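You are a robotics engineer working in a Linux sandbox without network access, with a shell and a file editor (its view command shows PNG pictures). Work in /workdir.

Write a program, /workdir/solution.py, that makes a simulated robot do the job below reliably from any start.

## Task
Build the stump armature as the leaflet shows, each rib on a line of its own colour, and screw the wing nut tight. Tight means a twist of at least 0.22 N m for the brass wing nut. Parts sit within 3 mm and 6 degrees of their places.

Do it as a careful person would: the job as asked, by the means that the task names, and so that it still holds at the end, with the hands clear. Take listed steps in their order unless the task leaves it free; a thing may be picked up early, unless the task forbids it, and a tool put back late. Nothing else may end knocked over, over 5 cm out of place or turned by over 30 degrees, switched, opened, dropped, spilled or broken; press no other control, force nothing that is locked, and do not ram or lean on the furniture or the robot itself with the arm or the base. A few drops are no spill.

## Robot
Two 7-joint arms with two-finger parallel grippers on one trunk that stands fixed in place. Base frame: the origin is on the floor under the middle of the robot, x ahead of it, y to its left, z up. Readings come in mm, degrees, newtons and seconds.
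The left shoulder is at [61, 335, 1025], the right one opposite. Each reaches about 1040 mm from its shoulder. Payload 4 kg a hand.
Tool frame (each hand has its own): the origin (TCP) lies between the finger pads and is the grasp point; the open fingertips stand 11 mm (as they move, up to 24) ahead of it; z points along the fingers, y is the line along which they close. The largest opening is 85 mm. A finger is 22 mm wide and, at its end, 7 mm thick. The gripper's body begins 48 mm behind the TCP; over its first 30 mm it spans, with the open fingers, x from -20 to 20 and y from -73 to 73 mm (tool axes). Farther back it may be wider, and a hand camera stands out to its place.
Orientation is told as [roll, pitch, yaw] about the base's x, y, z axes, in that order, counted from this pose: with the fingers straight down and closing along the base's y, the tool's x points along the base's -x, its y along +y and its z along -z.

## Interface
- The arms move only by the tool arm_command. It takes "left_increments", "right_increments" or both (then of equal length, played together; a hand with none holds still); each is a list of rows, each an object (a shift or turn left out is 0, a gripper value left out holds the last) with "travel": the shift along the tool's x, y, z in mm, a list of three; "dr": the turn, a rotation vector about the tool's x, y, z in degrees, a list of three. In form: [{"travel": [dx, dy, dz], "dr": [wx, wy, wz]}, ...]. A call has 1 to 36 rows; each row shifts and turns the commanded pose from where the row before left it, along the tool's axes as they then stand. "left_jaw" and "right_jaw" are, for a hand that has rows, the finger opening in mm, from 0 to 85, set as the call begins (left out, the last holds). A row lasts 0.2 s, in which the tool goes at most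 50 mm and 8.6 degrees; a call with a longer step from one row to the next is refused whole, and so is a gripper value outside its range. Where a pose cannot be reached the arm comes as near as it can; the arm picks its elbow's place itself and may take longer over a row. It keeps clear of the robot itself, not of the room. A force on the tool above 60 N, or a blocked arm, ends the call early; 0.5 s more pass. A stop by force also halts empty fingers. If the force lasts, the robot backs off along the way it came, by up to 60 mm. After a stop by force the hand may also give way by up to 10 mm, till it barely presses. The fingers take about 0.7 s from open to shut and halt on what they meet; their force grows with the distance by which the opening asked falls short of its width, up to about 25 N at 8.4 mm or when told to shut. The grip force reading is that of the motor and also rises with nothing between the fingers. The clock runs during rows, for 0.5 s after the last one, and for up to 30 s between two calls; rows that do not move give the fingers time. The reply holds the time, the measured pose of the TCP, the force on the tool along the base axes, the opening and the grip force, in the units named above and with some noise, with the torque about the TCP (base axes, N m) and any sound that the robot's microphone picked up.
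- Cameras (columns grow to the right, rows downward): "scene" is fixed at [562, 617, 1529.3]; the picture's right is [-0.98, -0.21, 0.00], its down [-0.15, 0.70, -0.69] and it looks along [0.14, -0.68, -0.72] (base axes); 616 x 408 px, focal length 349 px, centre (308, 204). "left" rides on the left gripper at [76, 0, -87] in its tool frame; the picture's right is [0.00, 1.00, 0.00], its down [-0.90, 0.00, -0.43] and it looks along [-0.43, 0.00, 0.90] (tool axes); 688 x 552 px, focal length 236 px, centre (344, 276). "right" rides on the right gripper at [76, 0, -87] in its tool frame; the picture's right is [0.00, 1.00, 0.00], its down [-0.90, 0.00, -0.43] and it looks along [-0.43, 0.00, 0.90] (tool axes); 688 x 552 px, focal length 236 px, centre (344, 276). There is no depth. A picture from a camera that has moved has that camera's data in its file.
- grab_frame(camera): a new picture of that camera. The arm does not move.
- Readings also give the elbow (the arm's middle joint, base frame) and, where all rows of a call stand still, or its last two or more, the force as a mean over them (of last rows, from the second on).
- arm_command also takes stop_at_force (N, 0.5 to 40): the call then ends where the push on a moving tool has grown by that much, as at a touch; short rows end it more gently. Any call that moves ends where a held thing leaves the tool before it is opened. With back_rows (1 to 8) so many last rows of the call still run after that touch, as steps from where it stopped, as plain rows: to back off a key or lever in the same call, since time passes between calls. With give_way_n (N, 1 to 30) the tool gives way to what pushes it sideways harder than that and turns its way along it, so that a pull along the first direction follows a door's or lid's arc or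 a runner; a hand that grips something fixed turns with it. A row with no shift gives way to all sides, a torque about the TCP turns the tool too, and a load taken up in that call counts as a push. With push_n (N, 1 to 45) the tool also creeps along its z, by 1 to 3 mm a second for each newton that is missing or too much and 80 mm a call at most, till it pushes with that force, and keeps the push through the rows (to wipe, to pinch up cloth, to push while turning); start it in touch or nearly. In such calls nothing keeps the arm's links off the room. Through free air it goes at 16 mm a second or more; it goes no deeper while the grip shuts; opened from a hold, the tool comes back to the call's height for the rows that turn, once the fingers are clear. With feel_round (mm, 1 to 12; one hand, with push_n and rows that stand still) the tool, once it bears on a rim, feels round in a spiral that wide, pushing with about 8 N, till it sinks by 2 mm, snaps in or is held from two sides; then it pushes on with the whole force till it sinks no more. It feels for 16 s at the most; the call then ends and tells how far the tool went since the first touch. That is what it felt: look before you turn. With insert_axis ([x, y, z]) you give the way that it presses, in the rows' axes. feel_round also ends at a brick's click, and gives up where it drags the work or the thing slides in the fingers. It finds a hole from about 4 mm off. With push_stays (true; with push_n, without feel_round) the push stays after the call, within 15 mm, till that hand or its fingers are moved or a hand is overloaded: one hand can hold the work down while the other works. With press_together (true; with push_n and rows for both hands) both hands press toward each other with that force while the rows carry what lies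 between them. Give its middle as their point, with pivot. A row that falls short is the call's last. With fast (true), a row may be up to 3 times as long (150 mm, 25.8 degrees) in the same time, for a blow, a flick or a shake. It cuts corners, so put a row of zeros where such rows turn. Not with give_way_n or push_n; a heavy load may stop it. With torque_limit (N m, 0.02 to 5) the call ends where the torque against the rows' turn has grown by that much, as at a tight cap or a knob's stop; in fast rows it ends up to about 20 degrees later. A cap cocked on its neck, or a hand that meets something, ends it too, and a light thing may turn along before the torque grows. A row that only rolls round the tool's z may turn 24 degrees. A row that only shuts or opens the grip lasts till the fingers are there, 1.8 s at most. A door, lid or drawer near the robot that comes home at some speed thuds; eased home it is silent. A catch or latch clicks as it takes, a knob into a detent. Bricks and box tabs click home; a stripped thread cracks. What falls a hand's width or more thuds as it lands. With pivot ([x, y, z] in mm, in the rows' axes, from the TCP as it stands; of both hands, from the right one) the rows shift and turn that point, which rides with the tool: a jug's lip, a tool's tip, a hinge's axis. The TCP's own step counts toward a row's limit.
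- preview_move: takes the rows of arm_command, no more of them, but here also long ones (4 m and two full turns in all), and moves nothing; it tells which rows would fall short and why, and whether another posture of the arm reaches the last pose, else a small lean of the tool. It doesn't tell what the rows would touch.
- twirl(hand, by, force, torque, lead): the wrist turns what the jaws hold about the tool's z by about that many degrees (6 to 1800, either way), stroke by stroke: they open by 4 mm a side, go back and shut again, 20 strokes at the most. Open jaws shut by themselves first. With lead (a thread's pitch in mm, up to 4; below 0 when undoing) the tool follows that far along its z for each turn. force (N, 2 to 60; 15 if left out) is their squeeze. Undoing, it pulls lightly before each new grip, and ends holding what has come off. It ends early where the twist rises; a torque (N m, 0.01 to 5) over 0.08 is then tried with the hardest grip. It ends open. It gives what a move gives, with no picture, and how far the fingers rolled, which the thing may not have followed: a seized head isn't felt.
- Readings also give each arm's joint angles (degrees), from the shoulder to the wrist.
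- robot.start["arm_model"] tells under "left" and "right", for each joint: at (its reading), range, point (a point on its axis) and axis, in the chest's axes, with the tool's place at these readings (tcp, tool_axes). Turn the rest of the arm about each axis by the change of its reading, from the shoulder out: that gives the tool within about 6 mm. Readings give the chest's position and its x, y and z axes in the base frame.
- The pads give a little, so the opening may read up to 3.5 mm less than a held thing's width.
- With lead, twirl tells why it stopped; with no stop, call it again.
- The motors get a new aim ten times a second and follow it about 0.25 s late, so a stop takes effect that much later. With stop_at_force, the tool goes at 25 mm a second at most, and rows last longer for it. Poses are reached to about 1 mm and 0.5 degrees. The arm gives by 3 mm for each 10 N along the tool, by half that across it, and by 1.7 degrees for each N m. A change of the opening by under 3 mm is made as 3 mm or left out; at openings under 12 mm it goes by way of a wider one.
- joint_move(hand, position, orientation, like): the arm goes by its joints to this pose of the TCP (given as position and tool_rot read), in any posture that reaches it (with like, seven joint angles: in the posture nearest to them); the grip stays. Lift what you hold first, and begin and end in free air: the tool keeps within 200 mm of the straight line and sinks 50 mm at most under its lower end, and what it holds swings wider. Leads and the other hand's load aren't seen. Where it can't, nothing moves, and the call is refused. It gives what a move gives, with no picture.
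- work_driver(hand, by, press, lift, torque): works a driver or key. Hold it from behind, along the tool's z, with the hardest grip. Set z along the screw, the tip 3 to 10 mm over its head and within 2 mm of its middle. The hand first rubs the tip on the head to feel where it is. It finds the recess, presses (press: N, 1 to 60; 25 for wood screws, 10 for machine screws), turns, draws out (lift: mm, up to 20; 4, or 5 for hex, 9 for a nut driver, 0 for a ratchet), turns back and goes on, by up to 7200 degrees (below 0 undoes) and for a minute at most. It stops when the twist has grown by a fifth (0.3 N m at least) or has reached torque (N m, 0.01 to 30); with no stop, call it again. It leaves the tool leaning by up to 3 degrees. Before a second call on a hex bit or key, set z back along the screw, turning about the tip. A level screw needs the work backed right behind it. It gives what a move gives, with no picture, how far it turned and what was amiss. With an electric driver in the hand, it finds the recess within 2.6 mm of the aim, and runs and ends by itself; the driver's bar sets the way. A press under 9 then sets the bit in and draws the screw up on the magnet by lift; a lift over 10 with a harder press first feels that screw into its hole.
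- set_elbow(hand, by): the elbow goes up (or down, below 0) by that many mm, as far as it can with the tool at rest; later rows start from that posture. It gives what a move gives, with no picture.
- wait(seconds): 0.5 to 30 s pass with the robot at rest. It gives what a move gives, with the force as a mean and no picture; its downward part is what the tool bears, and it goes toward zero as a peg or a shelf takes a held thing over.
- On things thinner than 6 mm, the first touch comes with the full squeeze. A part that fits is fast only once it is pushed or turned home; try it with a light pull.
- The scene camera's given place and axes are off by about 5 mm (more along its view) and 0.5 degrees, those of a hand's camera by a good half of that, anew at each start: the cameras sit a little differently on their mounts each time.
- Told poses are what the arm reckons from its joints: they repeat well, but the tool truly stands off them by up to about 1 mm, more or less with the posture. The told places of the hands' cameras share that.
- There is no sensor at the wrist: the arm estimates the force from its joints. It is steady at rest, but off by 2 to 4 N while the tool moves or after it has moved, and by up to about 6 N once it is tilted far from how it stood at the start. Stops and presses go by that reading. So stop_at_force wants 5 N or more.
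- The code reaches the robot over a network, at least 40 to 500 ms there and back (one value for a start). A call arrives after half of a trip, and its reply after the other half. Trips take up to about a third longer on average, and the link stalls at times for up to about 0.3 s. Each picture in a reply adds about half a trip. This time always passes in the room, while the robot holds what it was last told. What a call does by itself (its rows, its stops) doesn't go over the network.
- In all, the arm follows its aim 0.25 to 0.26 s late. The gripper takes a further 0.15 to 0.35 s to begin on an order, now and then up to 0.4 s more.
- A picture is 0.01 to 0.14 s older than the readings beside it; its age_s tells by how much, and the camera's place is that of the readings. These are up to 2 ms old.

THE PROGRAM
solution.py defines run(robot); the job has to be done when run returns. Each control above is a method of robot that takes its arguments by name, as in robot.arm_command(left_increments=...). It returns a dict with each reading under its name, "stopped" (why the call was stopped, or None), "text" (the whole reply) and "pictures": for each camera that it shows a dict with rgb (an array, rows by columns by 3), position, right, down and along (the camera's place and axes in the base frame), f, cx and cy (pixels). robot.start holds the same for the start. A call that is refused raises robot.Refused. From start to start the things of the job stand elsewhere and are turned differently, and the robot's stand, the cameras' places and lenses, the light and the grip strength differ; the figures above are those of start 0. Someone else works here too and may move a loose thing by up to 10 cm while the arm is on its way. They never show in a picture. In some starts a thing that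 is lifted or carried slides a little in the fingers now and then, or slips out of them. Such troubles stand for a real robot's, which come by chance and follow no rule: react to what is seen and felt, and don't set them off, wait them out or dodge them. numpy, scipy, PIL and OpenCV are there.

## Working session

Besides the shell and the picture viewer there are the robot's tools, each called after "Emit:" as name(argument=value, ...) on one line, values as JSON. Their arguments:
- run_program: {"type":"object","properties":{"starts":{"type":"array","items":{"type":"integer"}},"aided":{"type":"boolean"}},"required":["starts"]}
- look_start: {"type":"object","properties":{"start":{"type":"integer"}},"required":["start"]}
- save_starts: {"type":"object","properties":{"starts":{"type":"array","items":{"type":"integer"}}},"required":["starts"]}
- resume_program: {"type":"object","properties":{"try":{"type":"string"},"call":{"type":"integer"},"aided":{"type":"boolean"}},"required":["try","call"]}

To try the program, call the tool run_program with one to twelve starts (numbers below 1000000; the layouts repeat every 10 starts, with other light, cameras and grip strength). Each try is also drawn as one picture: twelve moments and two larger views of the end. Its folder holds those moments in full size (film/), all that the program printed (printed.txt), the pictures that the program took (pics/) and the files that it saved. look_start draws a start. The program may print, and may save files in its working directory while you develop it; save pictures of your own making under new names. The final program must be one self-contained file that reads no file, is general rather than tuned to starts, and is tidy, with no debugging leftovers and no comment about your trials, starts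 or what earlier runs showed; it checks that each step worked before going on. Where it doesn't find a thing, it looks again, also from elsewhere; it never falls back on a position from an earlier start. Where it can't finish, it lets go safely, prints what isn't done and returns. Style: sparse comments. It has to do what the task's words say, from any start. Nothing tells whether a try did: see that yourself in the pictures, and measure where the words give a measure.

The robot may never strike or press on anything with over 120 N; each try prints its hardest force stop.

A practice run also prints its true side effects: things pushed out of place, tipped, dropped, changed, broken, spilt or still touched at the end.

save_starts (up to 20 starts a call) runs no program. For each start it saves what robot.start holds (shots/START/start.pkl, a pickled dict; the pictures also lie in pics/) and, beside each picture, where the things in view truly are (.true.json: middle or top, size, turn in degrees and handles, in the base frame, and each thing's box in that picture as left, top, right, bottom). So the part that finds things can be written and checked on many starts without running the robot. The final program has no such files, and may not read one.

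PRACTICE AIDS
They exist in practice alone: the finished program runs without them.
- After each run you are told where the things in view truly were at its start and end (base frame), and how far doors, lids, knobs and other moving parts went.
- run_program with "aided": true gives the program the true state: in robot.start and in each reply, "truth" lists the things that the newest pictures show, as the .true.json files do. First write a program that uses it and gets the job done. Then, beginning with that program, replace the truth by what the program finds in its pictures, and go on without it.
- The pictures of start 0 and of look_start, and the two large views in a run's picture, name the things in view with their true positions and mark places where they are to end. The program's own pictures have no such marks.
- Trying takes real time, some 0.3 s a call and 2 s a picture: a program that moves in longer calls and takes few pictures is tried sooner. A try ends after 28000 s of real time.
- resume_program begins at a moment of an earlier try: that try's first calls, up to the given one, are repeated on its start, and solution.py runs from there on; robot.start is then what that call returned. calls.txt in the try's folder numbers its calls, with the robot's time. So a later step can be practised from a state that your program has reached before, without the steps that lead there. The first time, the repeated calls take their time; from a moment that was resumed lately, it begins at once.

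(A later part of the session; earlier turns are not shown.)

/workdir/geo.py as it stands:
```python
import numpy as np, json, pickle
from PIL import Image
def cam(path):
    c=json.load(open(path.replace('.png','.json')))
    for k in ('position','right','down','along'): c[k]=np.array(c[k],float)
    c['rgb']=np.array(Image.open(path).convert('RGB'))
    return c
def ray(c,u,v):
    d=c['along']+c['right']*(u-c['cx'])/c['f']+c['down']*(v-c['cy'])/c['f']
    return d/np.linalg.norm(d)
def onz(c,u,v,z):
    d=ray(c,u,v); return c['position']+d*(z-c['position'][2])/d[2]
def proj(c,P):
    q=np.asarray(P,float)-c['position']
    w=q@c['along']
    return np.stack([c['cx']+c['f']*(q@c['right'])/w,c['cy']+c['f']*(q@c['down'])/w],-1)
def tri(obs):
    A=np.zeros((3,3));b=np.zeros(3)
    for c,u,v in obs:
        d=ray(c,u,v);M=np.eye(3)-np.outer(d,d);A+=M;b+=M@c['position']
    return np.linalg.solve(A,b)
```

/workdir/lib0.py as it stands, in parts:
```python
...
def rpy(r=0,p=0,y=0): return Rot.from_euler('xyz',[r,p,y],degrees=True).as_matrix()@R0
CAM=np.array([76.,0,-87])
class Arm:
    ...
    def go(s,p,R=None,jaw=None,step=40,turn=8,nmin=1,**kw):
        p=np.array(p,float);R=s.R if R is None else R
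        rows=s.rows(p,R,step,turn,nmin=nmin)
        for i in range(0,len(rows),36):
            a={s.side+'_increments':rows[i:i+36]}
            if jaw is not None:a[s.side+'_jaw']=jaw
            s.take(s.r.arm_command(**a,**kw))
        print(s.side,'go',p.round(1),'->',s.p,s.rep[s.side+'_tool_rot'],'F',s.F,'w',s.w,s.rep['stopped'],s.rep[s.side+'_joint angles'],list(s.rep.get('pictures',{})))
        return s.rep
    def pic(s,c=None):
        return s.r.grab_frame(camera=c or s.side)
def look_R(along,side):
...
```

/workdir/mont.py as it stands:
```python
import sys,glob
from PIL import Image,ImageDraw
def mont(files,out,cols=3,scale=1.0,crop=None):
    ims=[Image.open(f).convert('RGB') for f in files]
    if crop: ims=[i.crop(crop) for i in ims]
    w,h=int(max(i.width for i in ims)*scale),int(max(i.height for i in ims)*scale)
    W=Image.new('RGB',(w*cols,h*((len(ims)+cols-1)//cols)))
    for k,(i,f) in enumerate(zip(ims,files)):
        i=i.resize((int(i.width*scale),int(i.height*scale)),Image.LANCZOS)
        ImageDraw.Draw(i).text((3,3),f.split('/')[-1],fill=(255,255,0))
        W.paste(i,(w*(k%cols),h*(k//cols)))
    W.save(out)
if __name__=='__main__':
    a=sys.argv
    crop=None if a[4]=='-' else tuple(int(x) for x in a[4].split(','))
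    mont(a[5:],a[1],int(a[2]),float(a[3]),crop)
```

View /workdir/v/a.png

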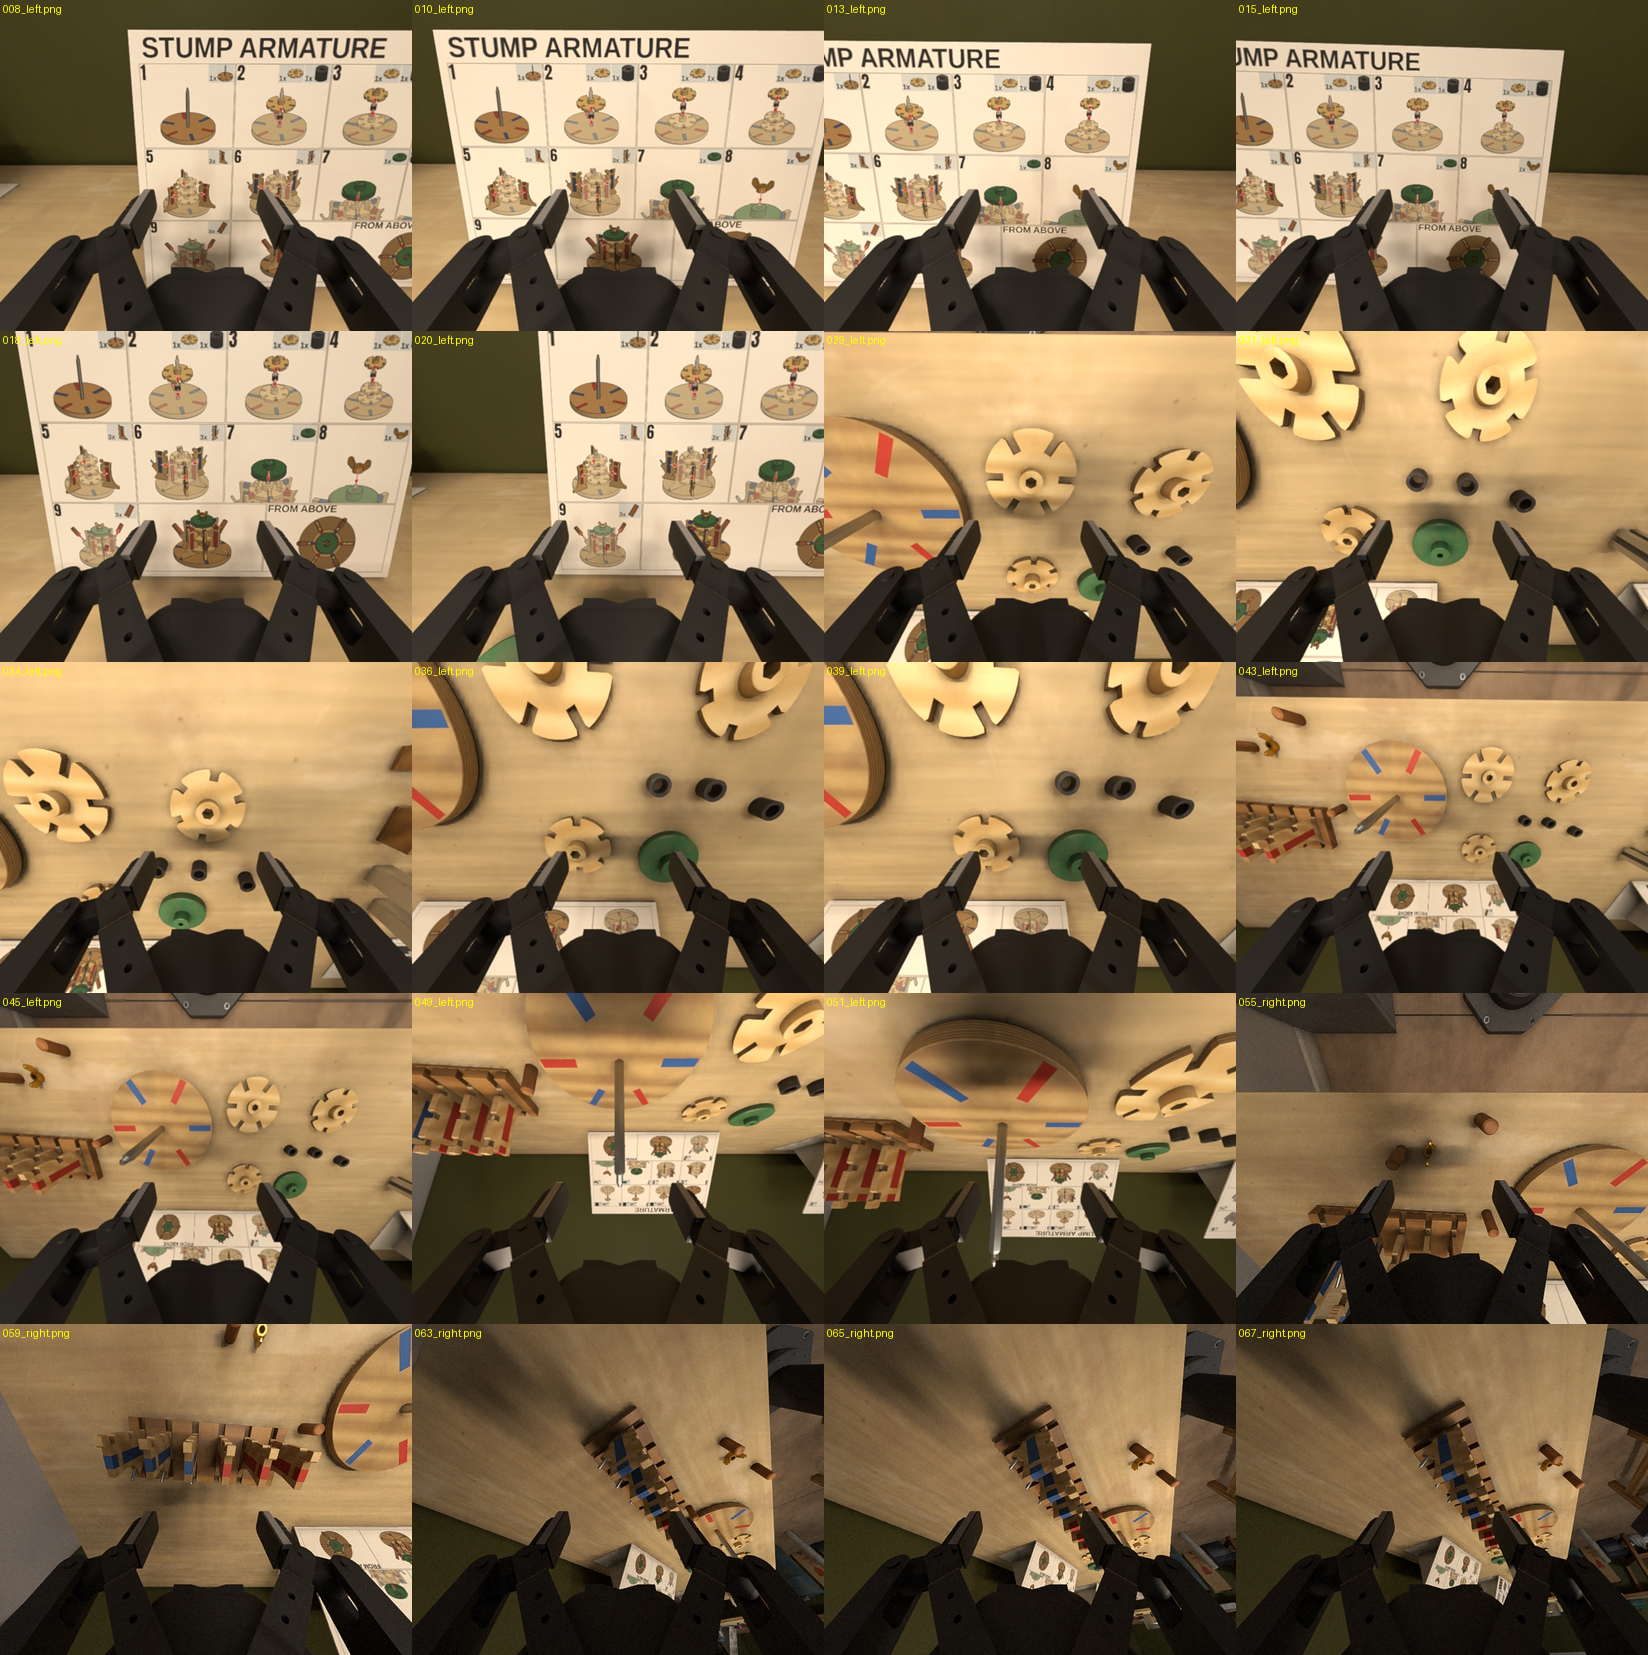

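```bash
cd /workdir; P=runs/003_start7/pics; python3 mont.py v/a.png 1 2.6 30,150,688,420 $P/018_left.png $P/020_left.png;  python3 - <<'E'
from PIL import Image
P='/workdir/runs/003_start7/pics/'
W=Image.new('RGB',(1600,1200))
W.paste(Image.open(P+'049_left.png').crop((290,230,410,350)).resize((600,600),Image.LANCZOS),(0,0))
W.paste(Image.open(P+'051_left.png').crop((240,200,340,470)).resize((400,1080),Image.LANCZOS),(1200,0))
W.paste(Image.open(P+'029_left.png').crop((260,150,430,320)).resize((600,600),Image.LANCZOS),(600,0))
W.paste(Image.open(P+'059_right.png').crop((150,130,550,330)).resize((1200,600),Image.LANCZOS),(0,600))
W.save('/workdir/v/b.png')
E
```

```text
(no output)
```

View /workdir/v/a.png

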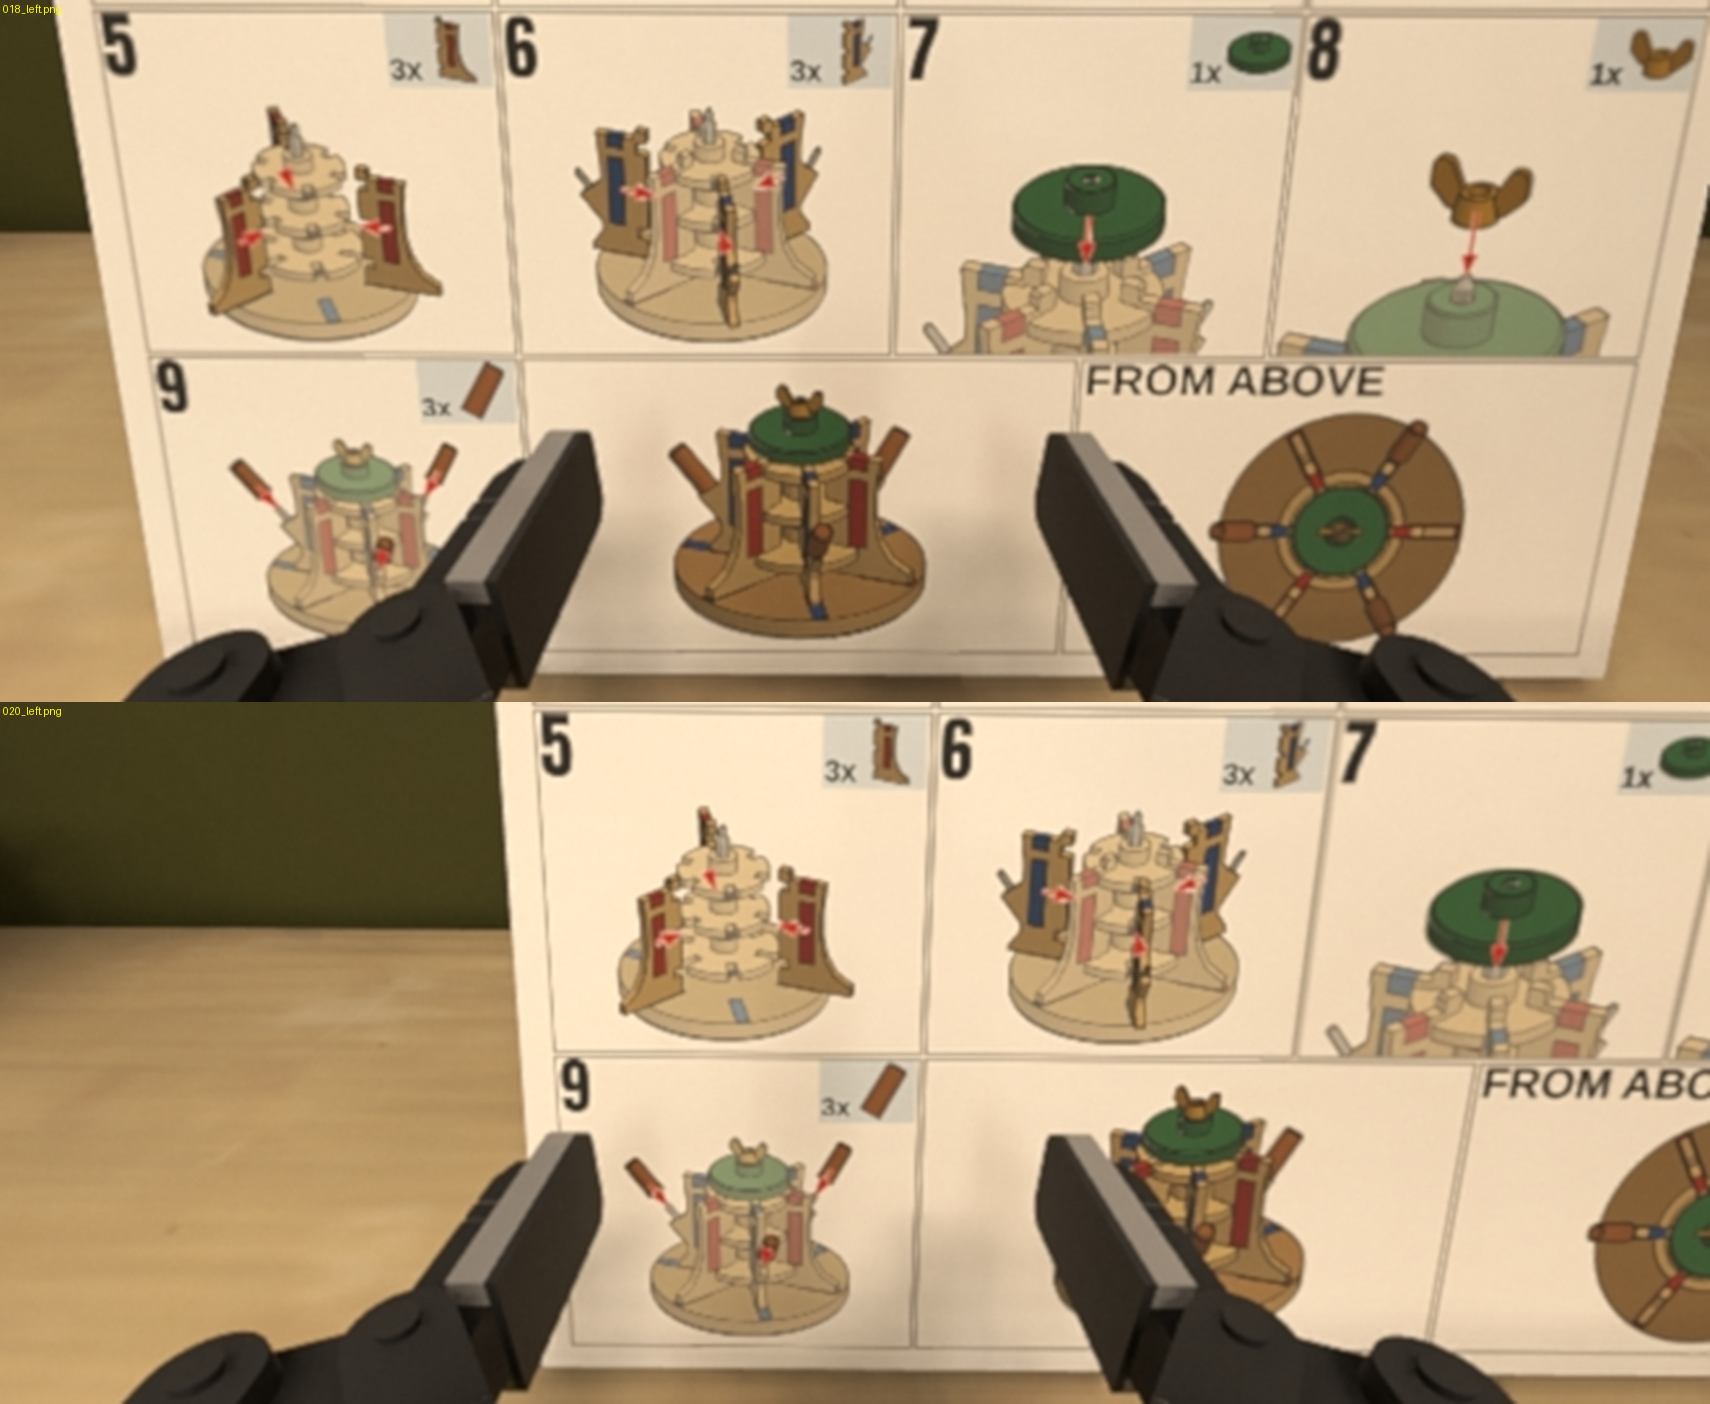

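View /workdir/v/b.png

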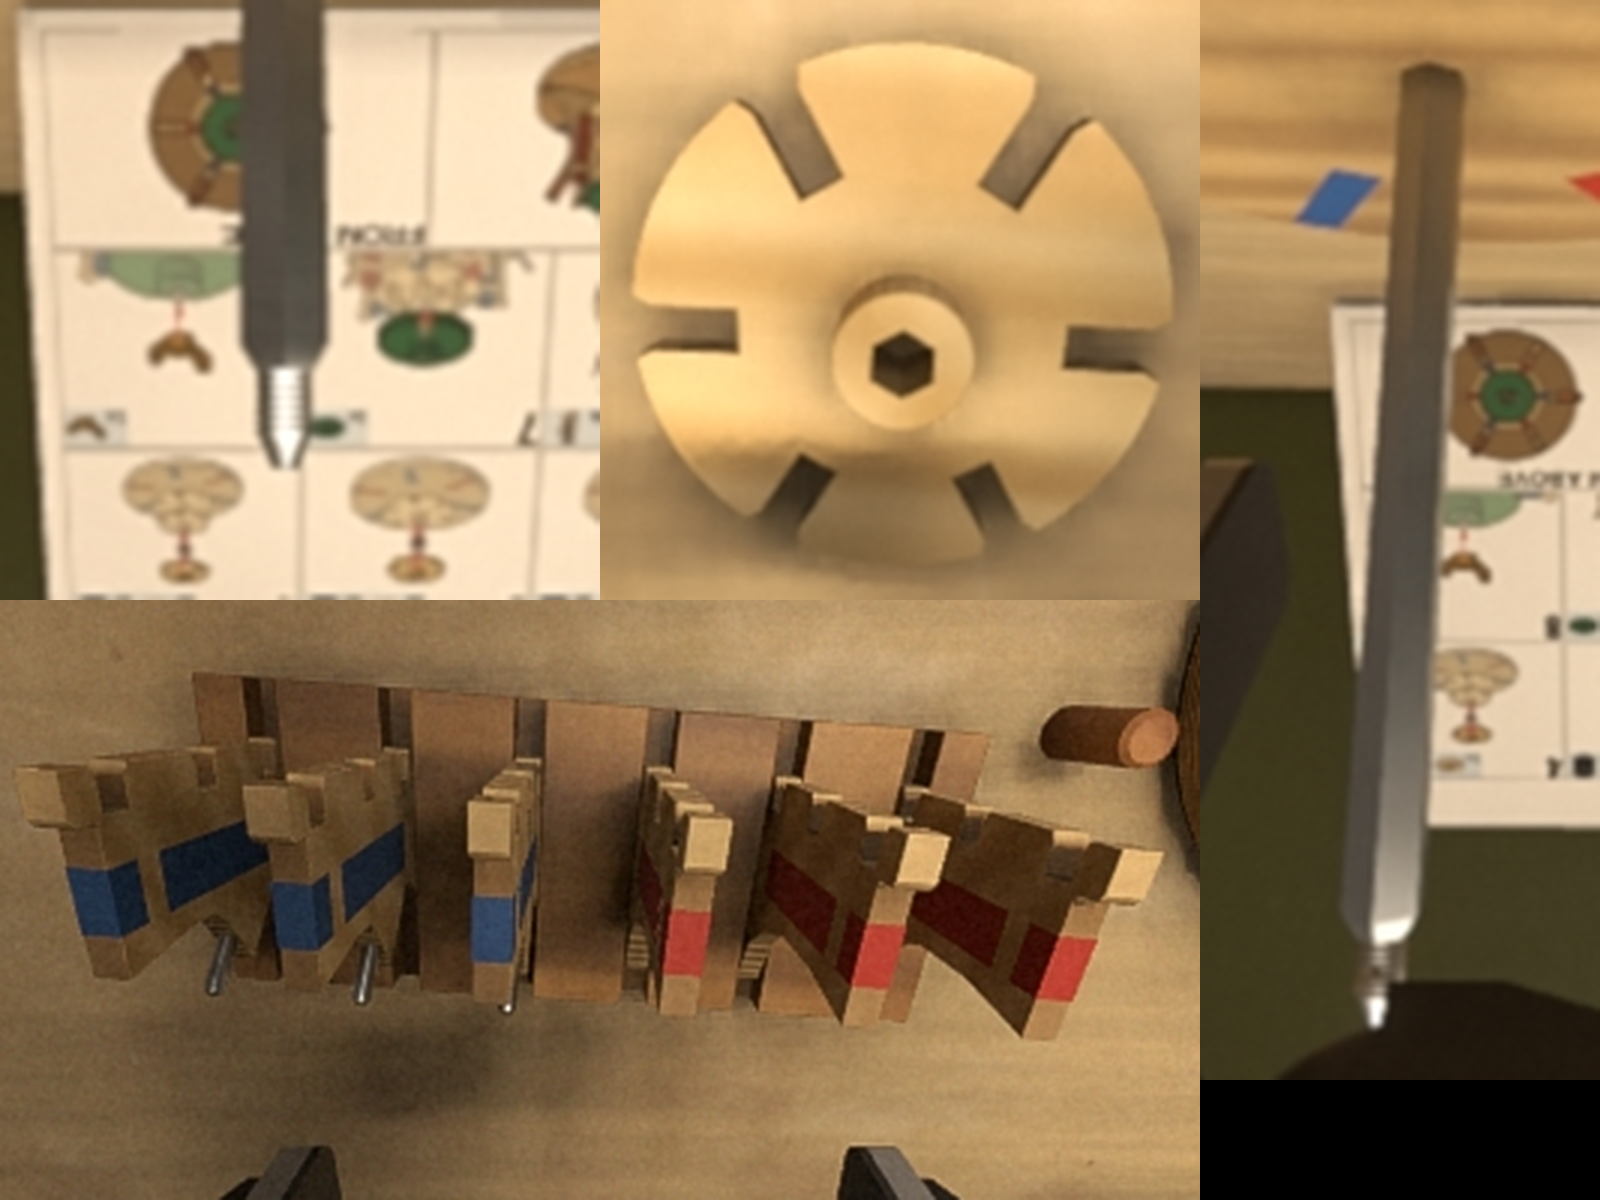

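```bash
cd /workdir; cat >> geo.py <<'E'
import cv2
def plane_view(c,O,ex,ey,w,h,s):
    # w,h in mm, s px/mm; image centre = O, right = ex, down = ey
    u=(np.arange(int(w*s))+.5)/s-w/2;v=(np.arange(int(h*s))+.5)/s-h/2
    P=np.array(O,float)+u[None,:,None]*np.array(ex,float)+v[:,None,None]*np.array(ey,float)
    q=(proj(c,P)-0.5).astype(np.float32)
    return cv2.remap(c['rgb'],q[...,0],q[...,1],cv2.INTER_CUBIC)
def grid(im,w,h,s,step=10,o=(0,0),sg=(1,1)):
    im=im.copy();ov=im.copy()
    for k in range(-100,101):
        x=int(round((k*step+w/2)*s));y=int(round((k*step+h/2)*s))
        cv2.line(ov,(x,0),(x,im.shape[0]),(0,255,255),1);cv2.line(ov,(0,y),(im.shape[1],y),(0,255,255),1)
    im=cv2.addWeighted(im,.7,ov,.3,0)
    for k in range(-100,101):
        x=int(round((k*step+w/2)*s));y=int(round((k*step+h/2)*s))
        cv2.putText(im,str(round(o[0]+sg[0]*k*step)),(x+1,10),0,.35,(255,255,0),1);cv2.putText(im,str(round(o[1]+sg[1]*k*step)),(1,y-1),0,.35,(255,255,0),1)
    return im
def top(c,x,y,z,w,s,step=10):
    return grid(plane_view(c,[x,y,z],[0,1,0],[1,0,0],w,w,s),w,w,s,step,(y,x))
def save(ims,path,cols=None):
    cols=cols or len(ims)
    h=max(i.shape[0] for i in ims);w=max(i.shape[1] for i in ims)
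    W=np.zeros((h*((len(ims)+cols-1)//cols),w*cols,3),np.uint8)
    for k,i in enumerate(ims):
        if i.ndim==2:i=np.stack([i]*3,-1)
        W[h*(k//cols):h*(k//cols)+i.shape[0],w*(k%cols):w*(k%cols)+i.shape[1]]=i
    Image.fromarray(W).save(path)
E
python3 - <<'E'
import sys; sys.path.insert(0,'/workdir')
from geo import *
P='/workdir/runs/003_start7/pics/'
a=cam(P+'029_left.png');b=cam(P+'034_left.png');c=cam(P+'031_left.png');d=cam(P+'055_right.png');e=cam(P+'049_left.png');f=cam(P+'043_left.png')
save([top(a,618,97,749,130,4),top(b,618,97,749,130,4),top(b,628,275,749,130,4),top(c,820,233,752,130,4),top(d,577,-330,740,130,4),top(c,720,232,760,130,4)],'/workdir/v/a.png',3)
save([top(x,661,-98,760,240,2.5,20) for x in (a,d,e)],'/workdir/v/b.png',3)
E
```

```text
(no output)
```

View /workdir/v/a.png

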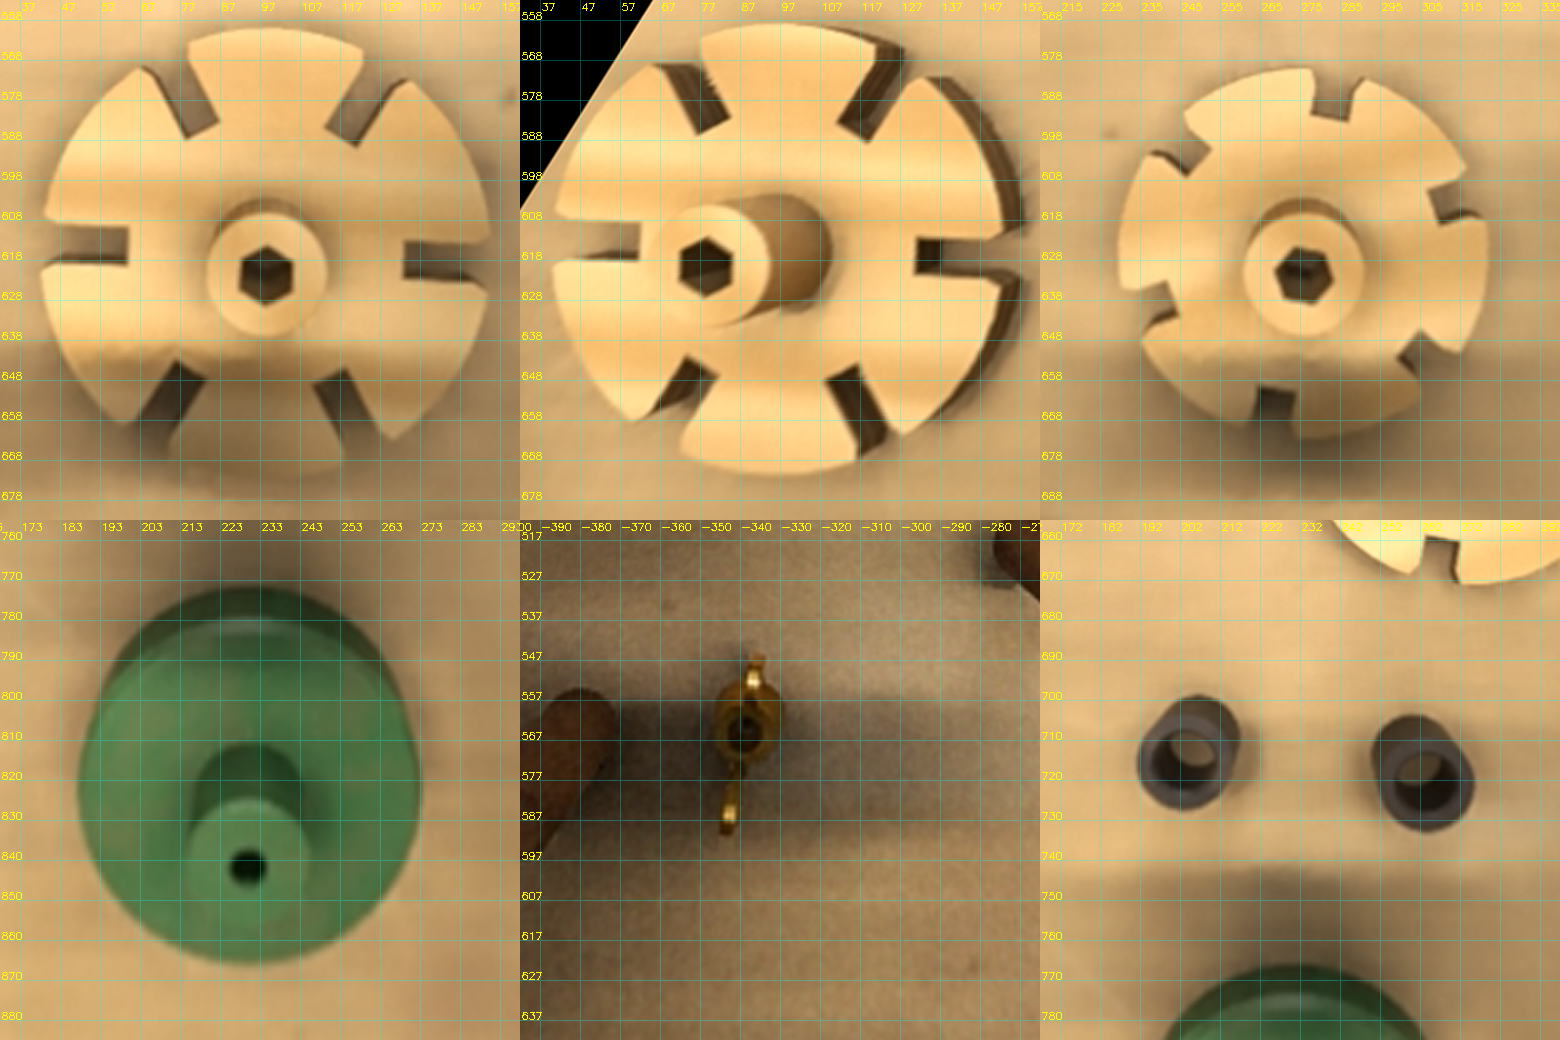

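View /workdir/v/b.png

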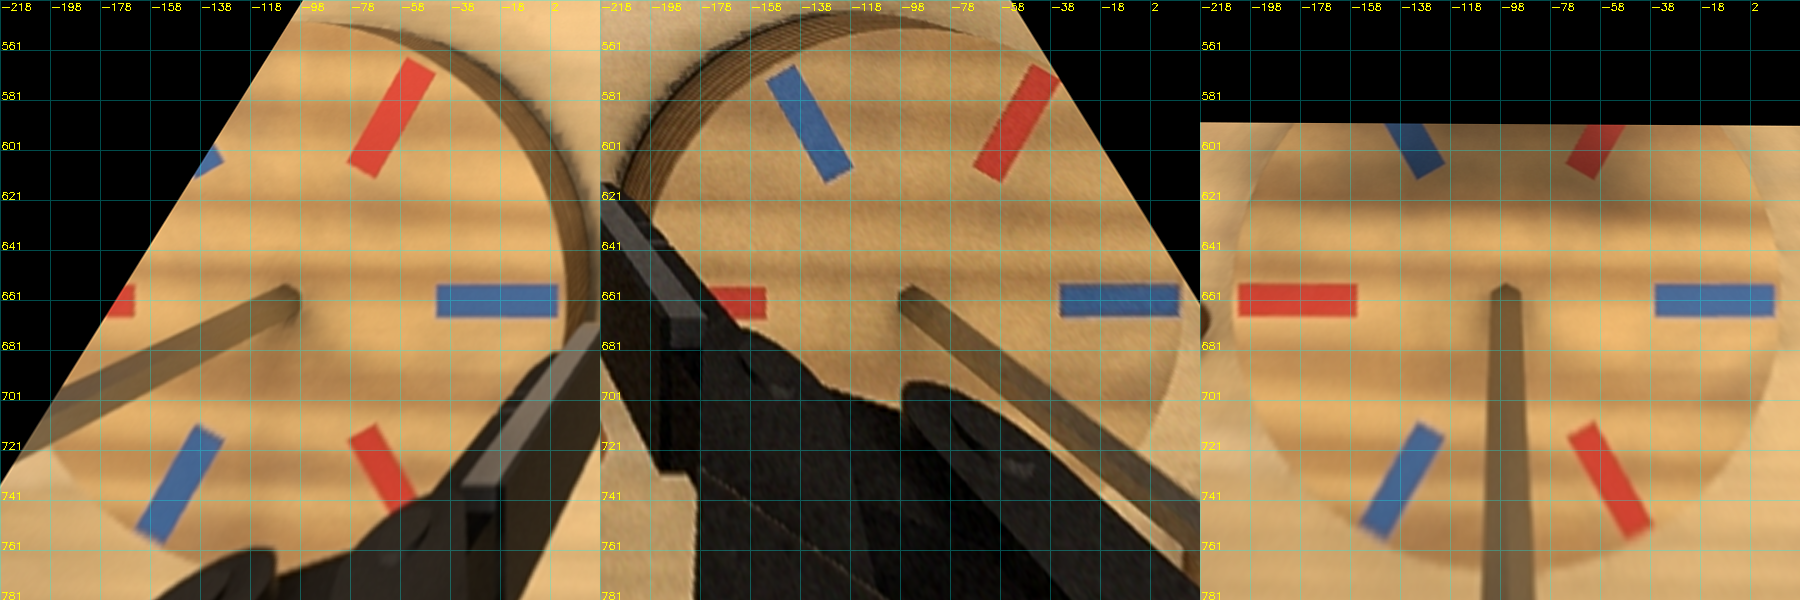

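```bash
cd /workdir; cat > kin.py <<'E'
import numpy as np,pickle
from scipy.spatial.transform import Rotation as Rot
class Kin:
    def __init__(s,start,side):
        m=start['arm_model'][side]
        s.q0=np.radians(m['at']);s.lim=np.radians(m['range'])
        A=np.array(start['chest axes']).T;c=np.array(start['chest position'])
        s.pt=np.array(m['point'])@A.T+c;s.ax=np.array(m['axis'])@A.T
        s.ax/=np.linalg.norm(s.ax,axis=1)[:,None]
        s.p0=A@np.array(m['tcp'])+c;s.R0=A@np.array(m['tool_axes']).T
    def fk(s,q):
        R=np.eye(3);t=np.zeros(3);P=[];A=[]
        for i in range(7):
            P.append(R@s.pt[i]+t);A.append(R@s.ax[i])
            Ri=Rot.from_rotvec(s.ax[i]*(q[i]-s.q0[i])).as_matrix()
            t=R@(s.pt[i]-Ri@s.pt[i])+t;R=R@Ri
        return R@s.p0+t,R@s.R0,np.array(P),np.array(A)
E
python3 - <<'E'
import sys; sys.path.insert(0,'/workdir')
from kin import *
np.set_printoptions(precision=2,suppress=True)
for s in range(10):
    d=pickle.load(open(f'/workdir/shots/{s}/start.pkl','rb'))
    print(s,d['left_joint angles'],d['right_joint angles'],d['left_tool_rot'],d['right_tool_rot'])
d=pickle.load(open(f'/workdir/shots/7/start.pkl','rb'))
for side in ('left','right'):
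    K=Kin(d,side)
    print(*K.fk(np.zeros(7)),sep='\n')
K=Kin(d,'left')
print(K.fk(np.radians([58.4, 47.0, 10.2, 97.1, 85.9, 30.7, 50.7]))[:2])
E
```

```text
0 [7.7, 19.6, -30.5, 76.6, 9.8, 86.3, 142.7] [-49.1, 32.4, -86.7, 86.9, 32.3, 90.8, 143.4] [0.0, 0.0, -0.1] [0.1, -0.1, -0.1]
1 [0.2, 33.3, -38.6, 75.6, 20.5, 78.0, 141.6] [-55.1, 5.1, -2.6, 95.3, 0.2, 79.6, -127.5] [0.0, 0.0, 0.0] [0.0, 0.0, 0.0]
2 [-0.5, 29.9, -33.8, 78.7, 16.6, 76.2, 146.4] [-57.9, 24.4, -9.2, 82.4, 3.9, 73.5, -131.6] [0.0, -0.1, -0.1] [0.0, -0.1, 0.0]
3 [2.4, 32.4, -36.6, 71.3, 18.8, 82.2, 142.9] [-31.1, 33.2, -68.9, 88.1, 31.3, 80.1, 139.9] [0.1, 0.1, -0.1] [0.0, -0.1, -0.1]
4 [3.9, 33.7, -35.3, 73.0, 19.1, 79.0, 141.8] [-36.6, 37.3, -79.9, 88.5, 36.8, 85.1, 135.7] [0.0, 0.0, 0.0] [0.0, 0.0, 0.1]
5 [-8.8, 22.1, -52.1, 80.5, 17.2, 85.6, 137.5] [26.3, 39.7, 67.5, 77.7, -36.3, 85.7, -141.4] [-0.2, 0.0, 0.0] [0.0, 0.0, 0.0]
6 [-0.7, 32.6, -38.9, 75.9, 20.2, 78.3, 142.3] [29.3, 23.8, 55.2, 88.1, -19.8, 78.5, -152.3] [0.0, 0.0, 0.0] [0.0, -0.1, 0.1]
7 [10.2, 36.0, -30.9, 69.5, 17.9, 79.1, 140.4] [47.1, 26.1, 70.4, 95.0, -25.1, 77.0, -152.6] [0.0, 0.0, 0.0] [-0.1, 0.0, 0.0]
8 [13.7, 21.9, -25.4, 79.3, 9.3, 80.8, 141.3] [-32.1, 33.5, -69.6, 89.2, 31.7, 79.6, 139.7] [-0.1, -0.1, -0.2] [0.0, -0.1, -0.1]
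9 [3.2, 33.5, -36.1, 73.2, 19.4, 79.3, 141.7] [-42.2, 32.6, -81.5, 85.3, 32.2, 89.4, 141.9] [0.1, 0.0, 0.0] [0.0, 0.0, -0.1]
[  60.09  328.58 2069.32]
[[-1. -0.  0.]
 [ 0. -1. -0.]
 [ 0. -0.  1.]]
[[  60.23  329.98  896.4 ]
 [  60.28  335.37 1024.8 ]
 [  60.25  341.72 1235.11]
 [  60.27  335.35 1445.54]
 [  60.28  329.02 1653.94]
 [  60.21  328.79 1759.82]
 [  60.15  328.62 1927.32]]
[[ 0.  0. -1.]
 [ 0.  1.  0.]
 [-0. -0.  1.]
 [ 0.  1.  0.]
 [-0. -0.  1.]
 [ 0.  1.  0.]
 [ 0. -0.  1.]]
[  60.08 -328.58 2069.45]
[[-1. -0. -0.]
 [ 0. -1.  0.]
 [-0.  0.  1.]]
[[  59.97 -330.02  896.4 ]
 [  59.91 -335.4  1024.8 ]
 [  59.96 -341.72 1235.24]
 [  60.06 -335.36 1445.59]
 [  60.07 -328.99 1654.04]
 [  60.02 -328.82 1759.95]
 [  60.08 -328.62 1927.45]]
[[ 0.  0.  1.]
 [ 0.  1.  0.]
 [-0.  0. -1.]
 [ 0.  1.  0.]
 [ 0.  0. -1.]
 [ 0.  1.  0.]
 [ 0. -0. -1.]]
(array([600.31, -59.87, 860.08]), array([[-0.64,  0.  ,  0.77],
       [-0.  ,  1.  , -0.  ],
       [-0.77, -0.  , -0.64]]))
```

```bash
cd /workdir; python3 - <<'E'
import sys; sys.path.insert(0,'/workdir')
from geo import *
P='/workdir/runs/003_start7/pics/'
a=cam(P+'059_right.png')
save([grid(plane_view(a,[740,-420,z],[0,1,0],[1,0,0],300,120,5),300,120,5,10,(-420,740)) for z in (871,)],'/workdir/v/a.png',1)
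E
```

```text
(no output)
```

View /workdir/v/a.png

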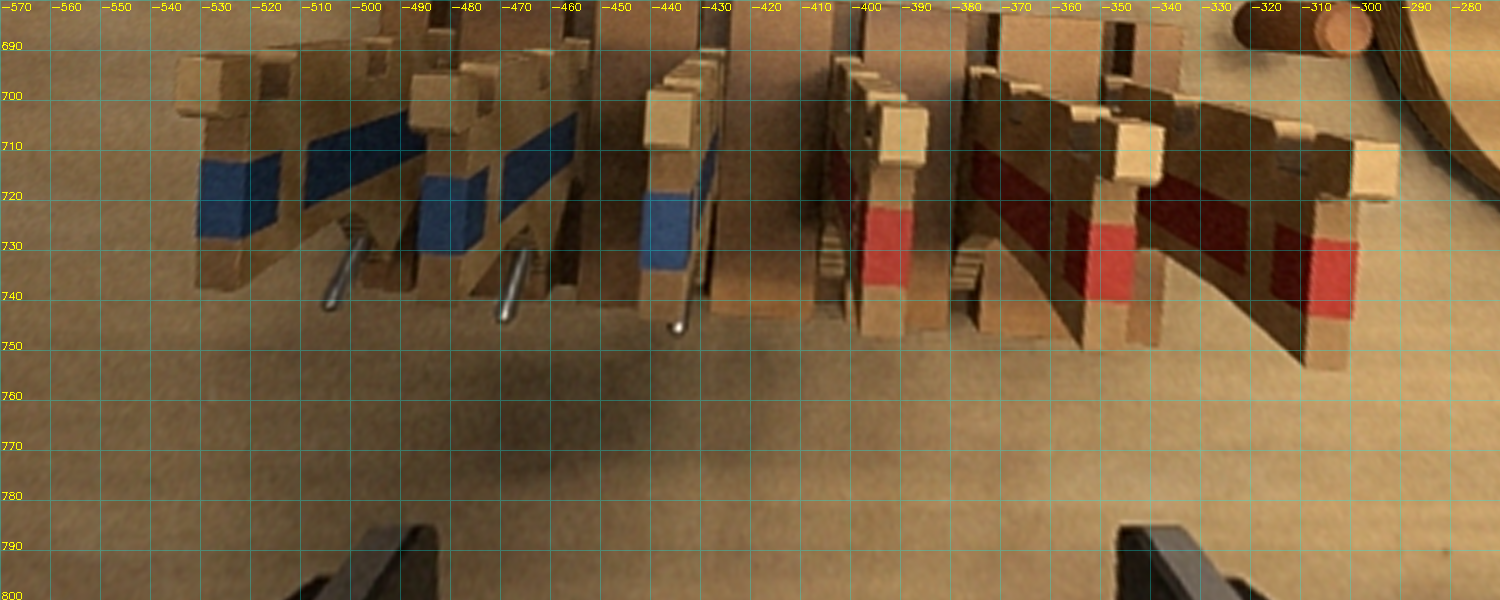

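```bash
cd /workdir; sed -i "s/print(s.side,'go',p.round(1),'->',s.p,/print(s.side,'go',p.round(1).tolist(),'->',s.p.tolist(),/; s/,list(s.rep.get('pictures',{})))/)/" lib0.py; cat lib0.py > solution.py; cat >> solution.py <<'E'
def run(robot):
    L=Arm(robot,'left');A=Arm(robot,'right')
    L.go([480,200,1050],rpy())
    A.go([661,-98,980],rpy(0,-0,0),jaw=40)
    A.go([661,-98,903],rpy())
    A.go(A.p,jaw=0,nmin=5)
    print(A.rep['text'])
    A.go(A.p,rpy(0,0,12),turn=2,torque_limit=0.8)
    print(A.rep['text'])
    A.go(A.p,rpy(0,0,0),turn=2,torque_limit=0.8)
    A.go(A.p,jaw=30,nmin=5)
    A.go([661,-98,980],rpy())
    RL=look_R([0,-1,-0.1],[1,0,0])
    L.go([480,100,1050],RL)
    L.go(np.array([525,-20,1010])-RL@CAM,RL)
    for (x,y) in [(736,-302),(726,-439.4)]:
        R=rpy(0,-12,-4)
        A.go([x-20,y,980],R,jaw=28)
        A.go([x,y,900],R);A.pic()
        A.go([x,y,858],R,stop_at_force=8)
        A.go(A.p,jaw=0,nmin=5);A.pic()
        A.go([x,y,890],R,step=10)
        A.go([x-30,y,1000],R)
        A.go([520,-200,1050],rpy(0,-12,0))
        L.pic();A.pic()
        A.go([x-30,y,1000],R)
        A.go([x,y,890],R)
        A.go([x,y,858],R,stop_at_force=8)
        A.go(A.p,jaw=28,nmin=5)
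        A.go([x-20,y,980],R)
    RL=look_R([0,-1,0.45],[1,0,0])
    L.go(np.array([525,-70,1010])-RL@CAM,RL)
    for (x,y,z,yaw) in [(565,-383,772,0),(563,-339,755,-5)]:
        R=rpy(0,0,yaw)
        A.go([x,y,950],R,jaw=32)
        A.go([x,y,810],R);A.pic()
        A.go([x,y,z+10],R,stop_at_force=8)
        A.go(A.p,jaw=0,nmin=5);A.pic()
        A.go([x,y,1000],R)
        A.go([525,-230,1130],R);L.pic()
        A.go([525,-230,1070],R);L.pic()
        A.go([x,y,1000],R)
        A.go([x,y,z+20],R)
        A.go([x,y,z+5],R,stop_at_force=8)
        A.go(A.p,jaw=32,nmin=5)
        A.go([x,y,950],R)
E
```

```text
(no output)
```

Emit:
run_program(starts=[7], aided=true)

```text
start 7: the program ran to its end; ended at 129 s after 75 calls; force stops 0; side effects: none; picture: runs/004_start7/film.png
truly, at the start (base frame, mm): armature base middle [661.0, -98.0, 834.0], turned -90.0 degrees; large slotted disc middle [618.0, 97.0, 752.0], turned -92.0 degrees; spacer tube middle [717.0, 202.0, 750.0], turned -108.0 degrees; small slotted disc middle [628.0, 275.0, 752.0], turned -71.0 degrees; spacer tube middle [723.0, 263.0, 750.0], turned -87.0 degrees; small slotted disc middle [804.0, 101.0, 752.0], turned -63.0 degrees; spacer tube middle [745.0, 336.0, 750.0], turned -103.0 degrees; red root rib middle [748.0, -303.0, 811.0], turned -4.0 degrees; blue branch rib middle [735.0, -440.0, 811.0], turned -4.0 degrees; red root rib middle [744.0, -349.0, 811.0], turned -4.0 degrees; blue branch rib middle [732.0, -486.0, 811.0], turned -4.0 degrees; red root rib middle [741.0, -395.0, 811.0], turned -4.0 degrees; blue branch rib middle [728.0, -532.0, 811.0], turned -4.0 degrees; branch stub middle [520.0, -269.0, 762.0], turned -118.0 degrees; branch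 stub middle [692.0, -238.0, 762.0], turned -92.0 degrees; branch stub middle [565.0, -383.0, 762.0], turned -91.0 degrees
truly, at the end (base frame, mm): armature base middle [661.0, -98.0, 834.0], turned -90.0 degrees; large slotted disc middle [618.0, 97.0, 752.0], turned -92.0 degrees; spacer tube middle [717.0, 202.0, 750.0], turned -108.0 degrees; small slotted disc middle [628.0, 275.0, 752.0], turned -71.0 degrees; spacer tube middle [723.0, 263.0, 750.0], turned -87.0 degrees; small slotted disc middle [804.0, 101.0, 752.0], turned -63.0 degrees; spacer tube middle [745.0, 336.0, 750.0], turned -103.0 degrees; red root rib middle [748.0, -304.0, 811.0], turned -4.0 degrees; blue branch rib middle [737.0, -441.0, 811.0], turned -4.0 degrees; red root rib middle [744.0, -349.0, 811.0], turned -4.0 degrees; blue branch rib middle [732.0, -486.0, 811.0], turned -4.0 degrees; red root rib middle [741.0, -395.0, 811.0], turned -4.0 degrees; blue branch rib middle [728.0, -532.0, 811.0], turned -4.0 degrees; branch stub middle [520.0, -269.0, 762.0], turned -118.0 degrees; branch stub middle [692.0, -238.0, 762.0], turned -92.0 degrees; branch stub middle [566.0, -384.0, 762.0], turned -92.0 degrees
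 1 (right hand): the force on the tool changed by as much as was asked; the commanded pose now lies on the row's line, as far along as the tool got [31.4, 65.8, 72.8, 94.6, -66.1, 72.2, -124.2]
right go [565.8, -382.9, 782.0] -> [565.9, -383.0, 782.0] [-0.1, -0.2, 0.5] F [ 0.2 -0.6 -1.9] w 32.5 None [31.3, 65.7, 72.7, 94.6, -66.1, 72.1, -123.7]
right go [565.0, -383.0, 950.0] -> [564.5, -383.0, 950.4] [0.0, 0.1, -0.1] F [-0.6  1.2 -2.2] w 32.5 None [33.1, 52.9, 83.1, 83.6, -52.3, 88.4, -132.5]
right go [563.0, -339.0, 950.0] -> [564.0, -339.0, 949.1] [-0.2, 0.1, -5.2] F [-0.4  0.  -1.9] w 32.5 None [38.7, 53.5, 84.5, 84.4, -53.0, 88.9, -141.6]
right go [563.0, -339.0, 810.0] -> [563.0, -338.2, 809.8] [0.0, 0.2, -5.1] F [-0.4  1.3 -1.2] w 32.5 None [37.5, 64.2, 76.4, 94.5, -64.5, 75.9, -134.4]
right go [563.0, -339.0, 765.0] -> [563.7, -339.0, 767.2] [-0.1, 0.0, -5.1] F [-1.8  2.2  2.6] w 32.5 None [36.5, 67.5, 72.8, 95.9, -68.2, 71.8, -132.7]
right go [563.7, -339.0, 767.2] -> [563.3, -338.7, 767.3] [0.1, -0.4, -4.7] F [-0.4  2.2  4.3] w 18.1 None [36.6, 67.3, 72.7, 96.5, -68.6, 71.4, -131.8]
right go [563.0, -339.0, 1000.0] -> [562.8, -339.6, 998.6] [-0.1, 0.2, -4.8] F [ 0.9  0.5 -1.1] w 18.1 None [38.2, 50.2, 86.5, 79.0, -50.2, 94.5, -143.7]
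right go [525.0, -230.0, 1130.0] -> [526.7, -229.5, 1130.6] [-0.1, 0.2, -5.3] F [-0.4  0.3 -0.9] w 18.1 None [50.0, 42.4, 92.8, 63.5, -46.0, 111.2, -162.0]
right go [525.0, -230.0, 1070.0] -> [524.4, -230.4, 1069.1] [0.3, -0.1, -5.3] F [ 0.8  0.8 -1.9] w 18.1 None [53.8, 45.0, 92.5, 75.5, -46.5, 102.0, -157.8]
right go [563.0, -339.0, 1000.0] -> [564.5, -338.4, 999.8] [0.3, 0.0, -4.9] F [ 0.3  1.1 -1.3] w 18.1 None [38.0, 49.6, 85.5, 78.7, -49.8, 94.1, -144.3]
right go [563.0, -339.0, 775.0] -> [562.6, -341.6, 775.1] [-0.3, -0.1, -4.9] F [ 0.7  0.4 -0.5] w 18.1 None [36.7, 66.8, 73.4, 96.0, -67.4, 72.1, -132.5]
right go [563.0, -339.0, 760.0] -> [562.9, -338.9, 767.3] [-0.3, -0.1, -4.8] F [ 0.6  1.1 -0.8] w 18.1 stopped in row 1 (right hand): the force on the tool changed by as much as was asked; the commanded pose now lies on the row's line, as far along as the tool got [36.7, 67.3, 72.6, 96.1, -68.0, 71.4, -132.6]
right go [562.9, -338.9, 767.3] -> [563.0, -339.1, 767.3] [-0.3, -0.1, -4.8] F [ 0.7  0.8 -1.3] w 31.9 None [36.7, 67.3, 72.6, 96.1, -68.0, 71.4, -132.6]
right go [563.0, -339.0, 950.0] -> [563.0, -339.5, 950.0] [0.0, 0.1, -4.9] F [ 2.   1.3 -1.4] w 31.9 None [38.6, 52.9, 83.8, 84.6, -52.4, 88.4, -141.6]
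```

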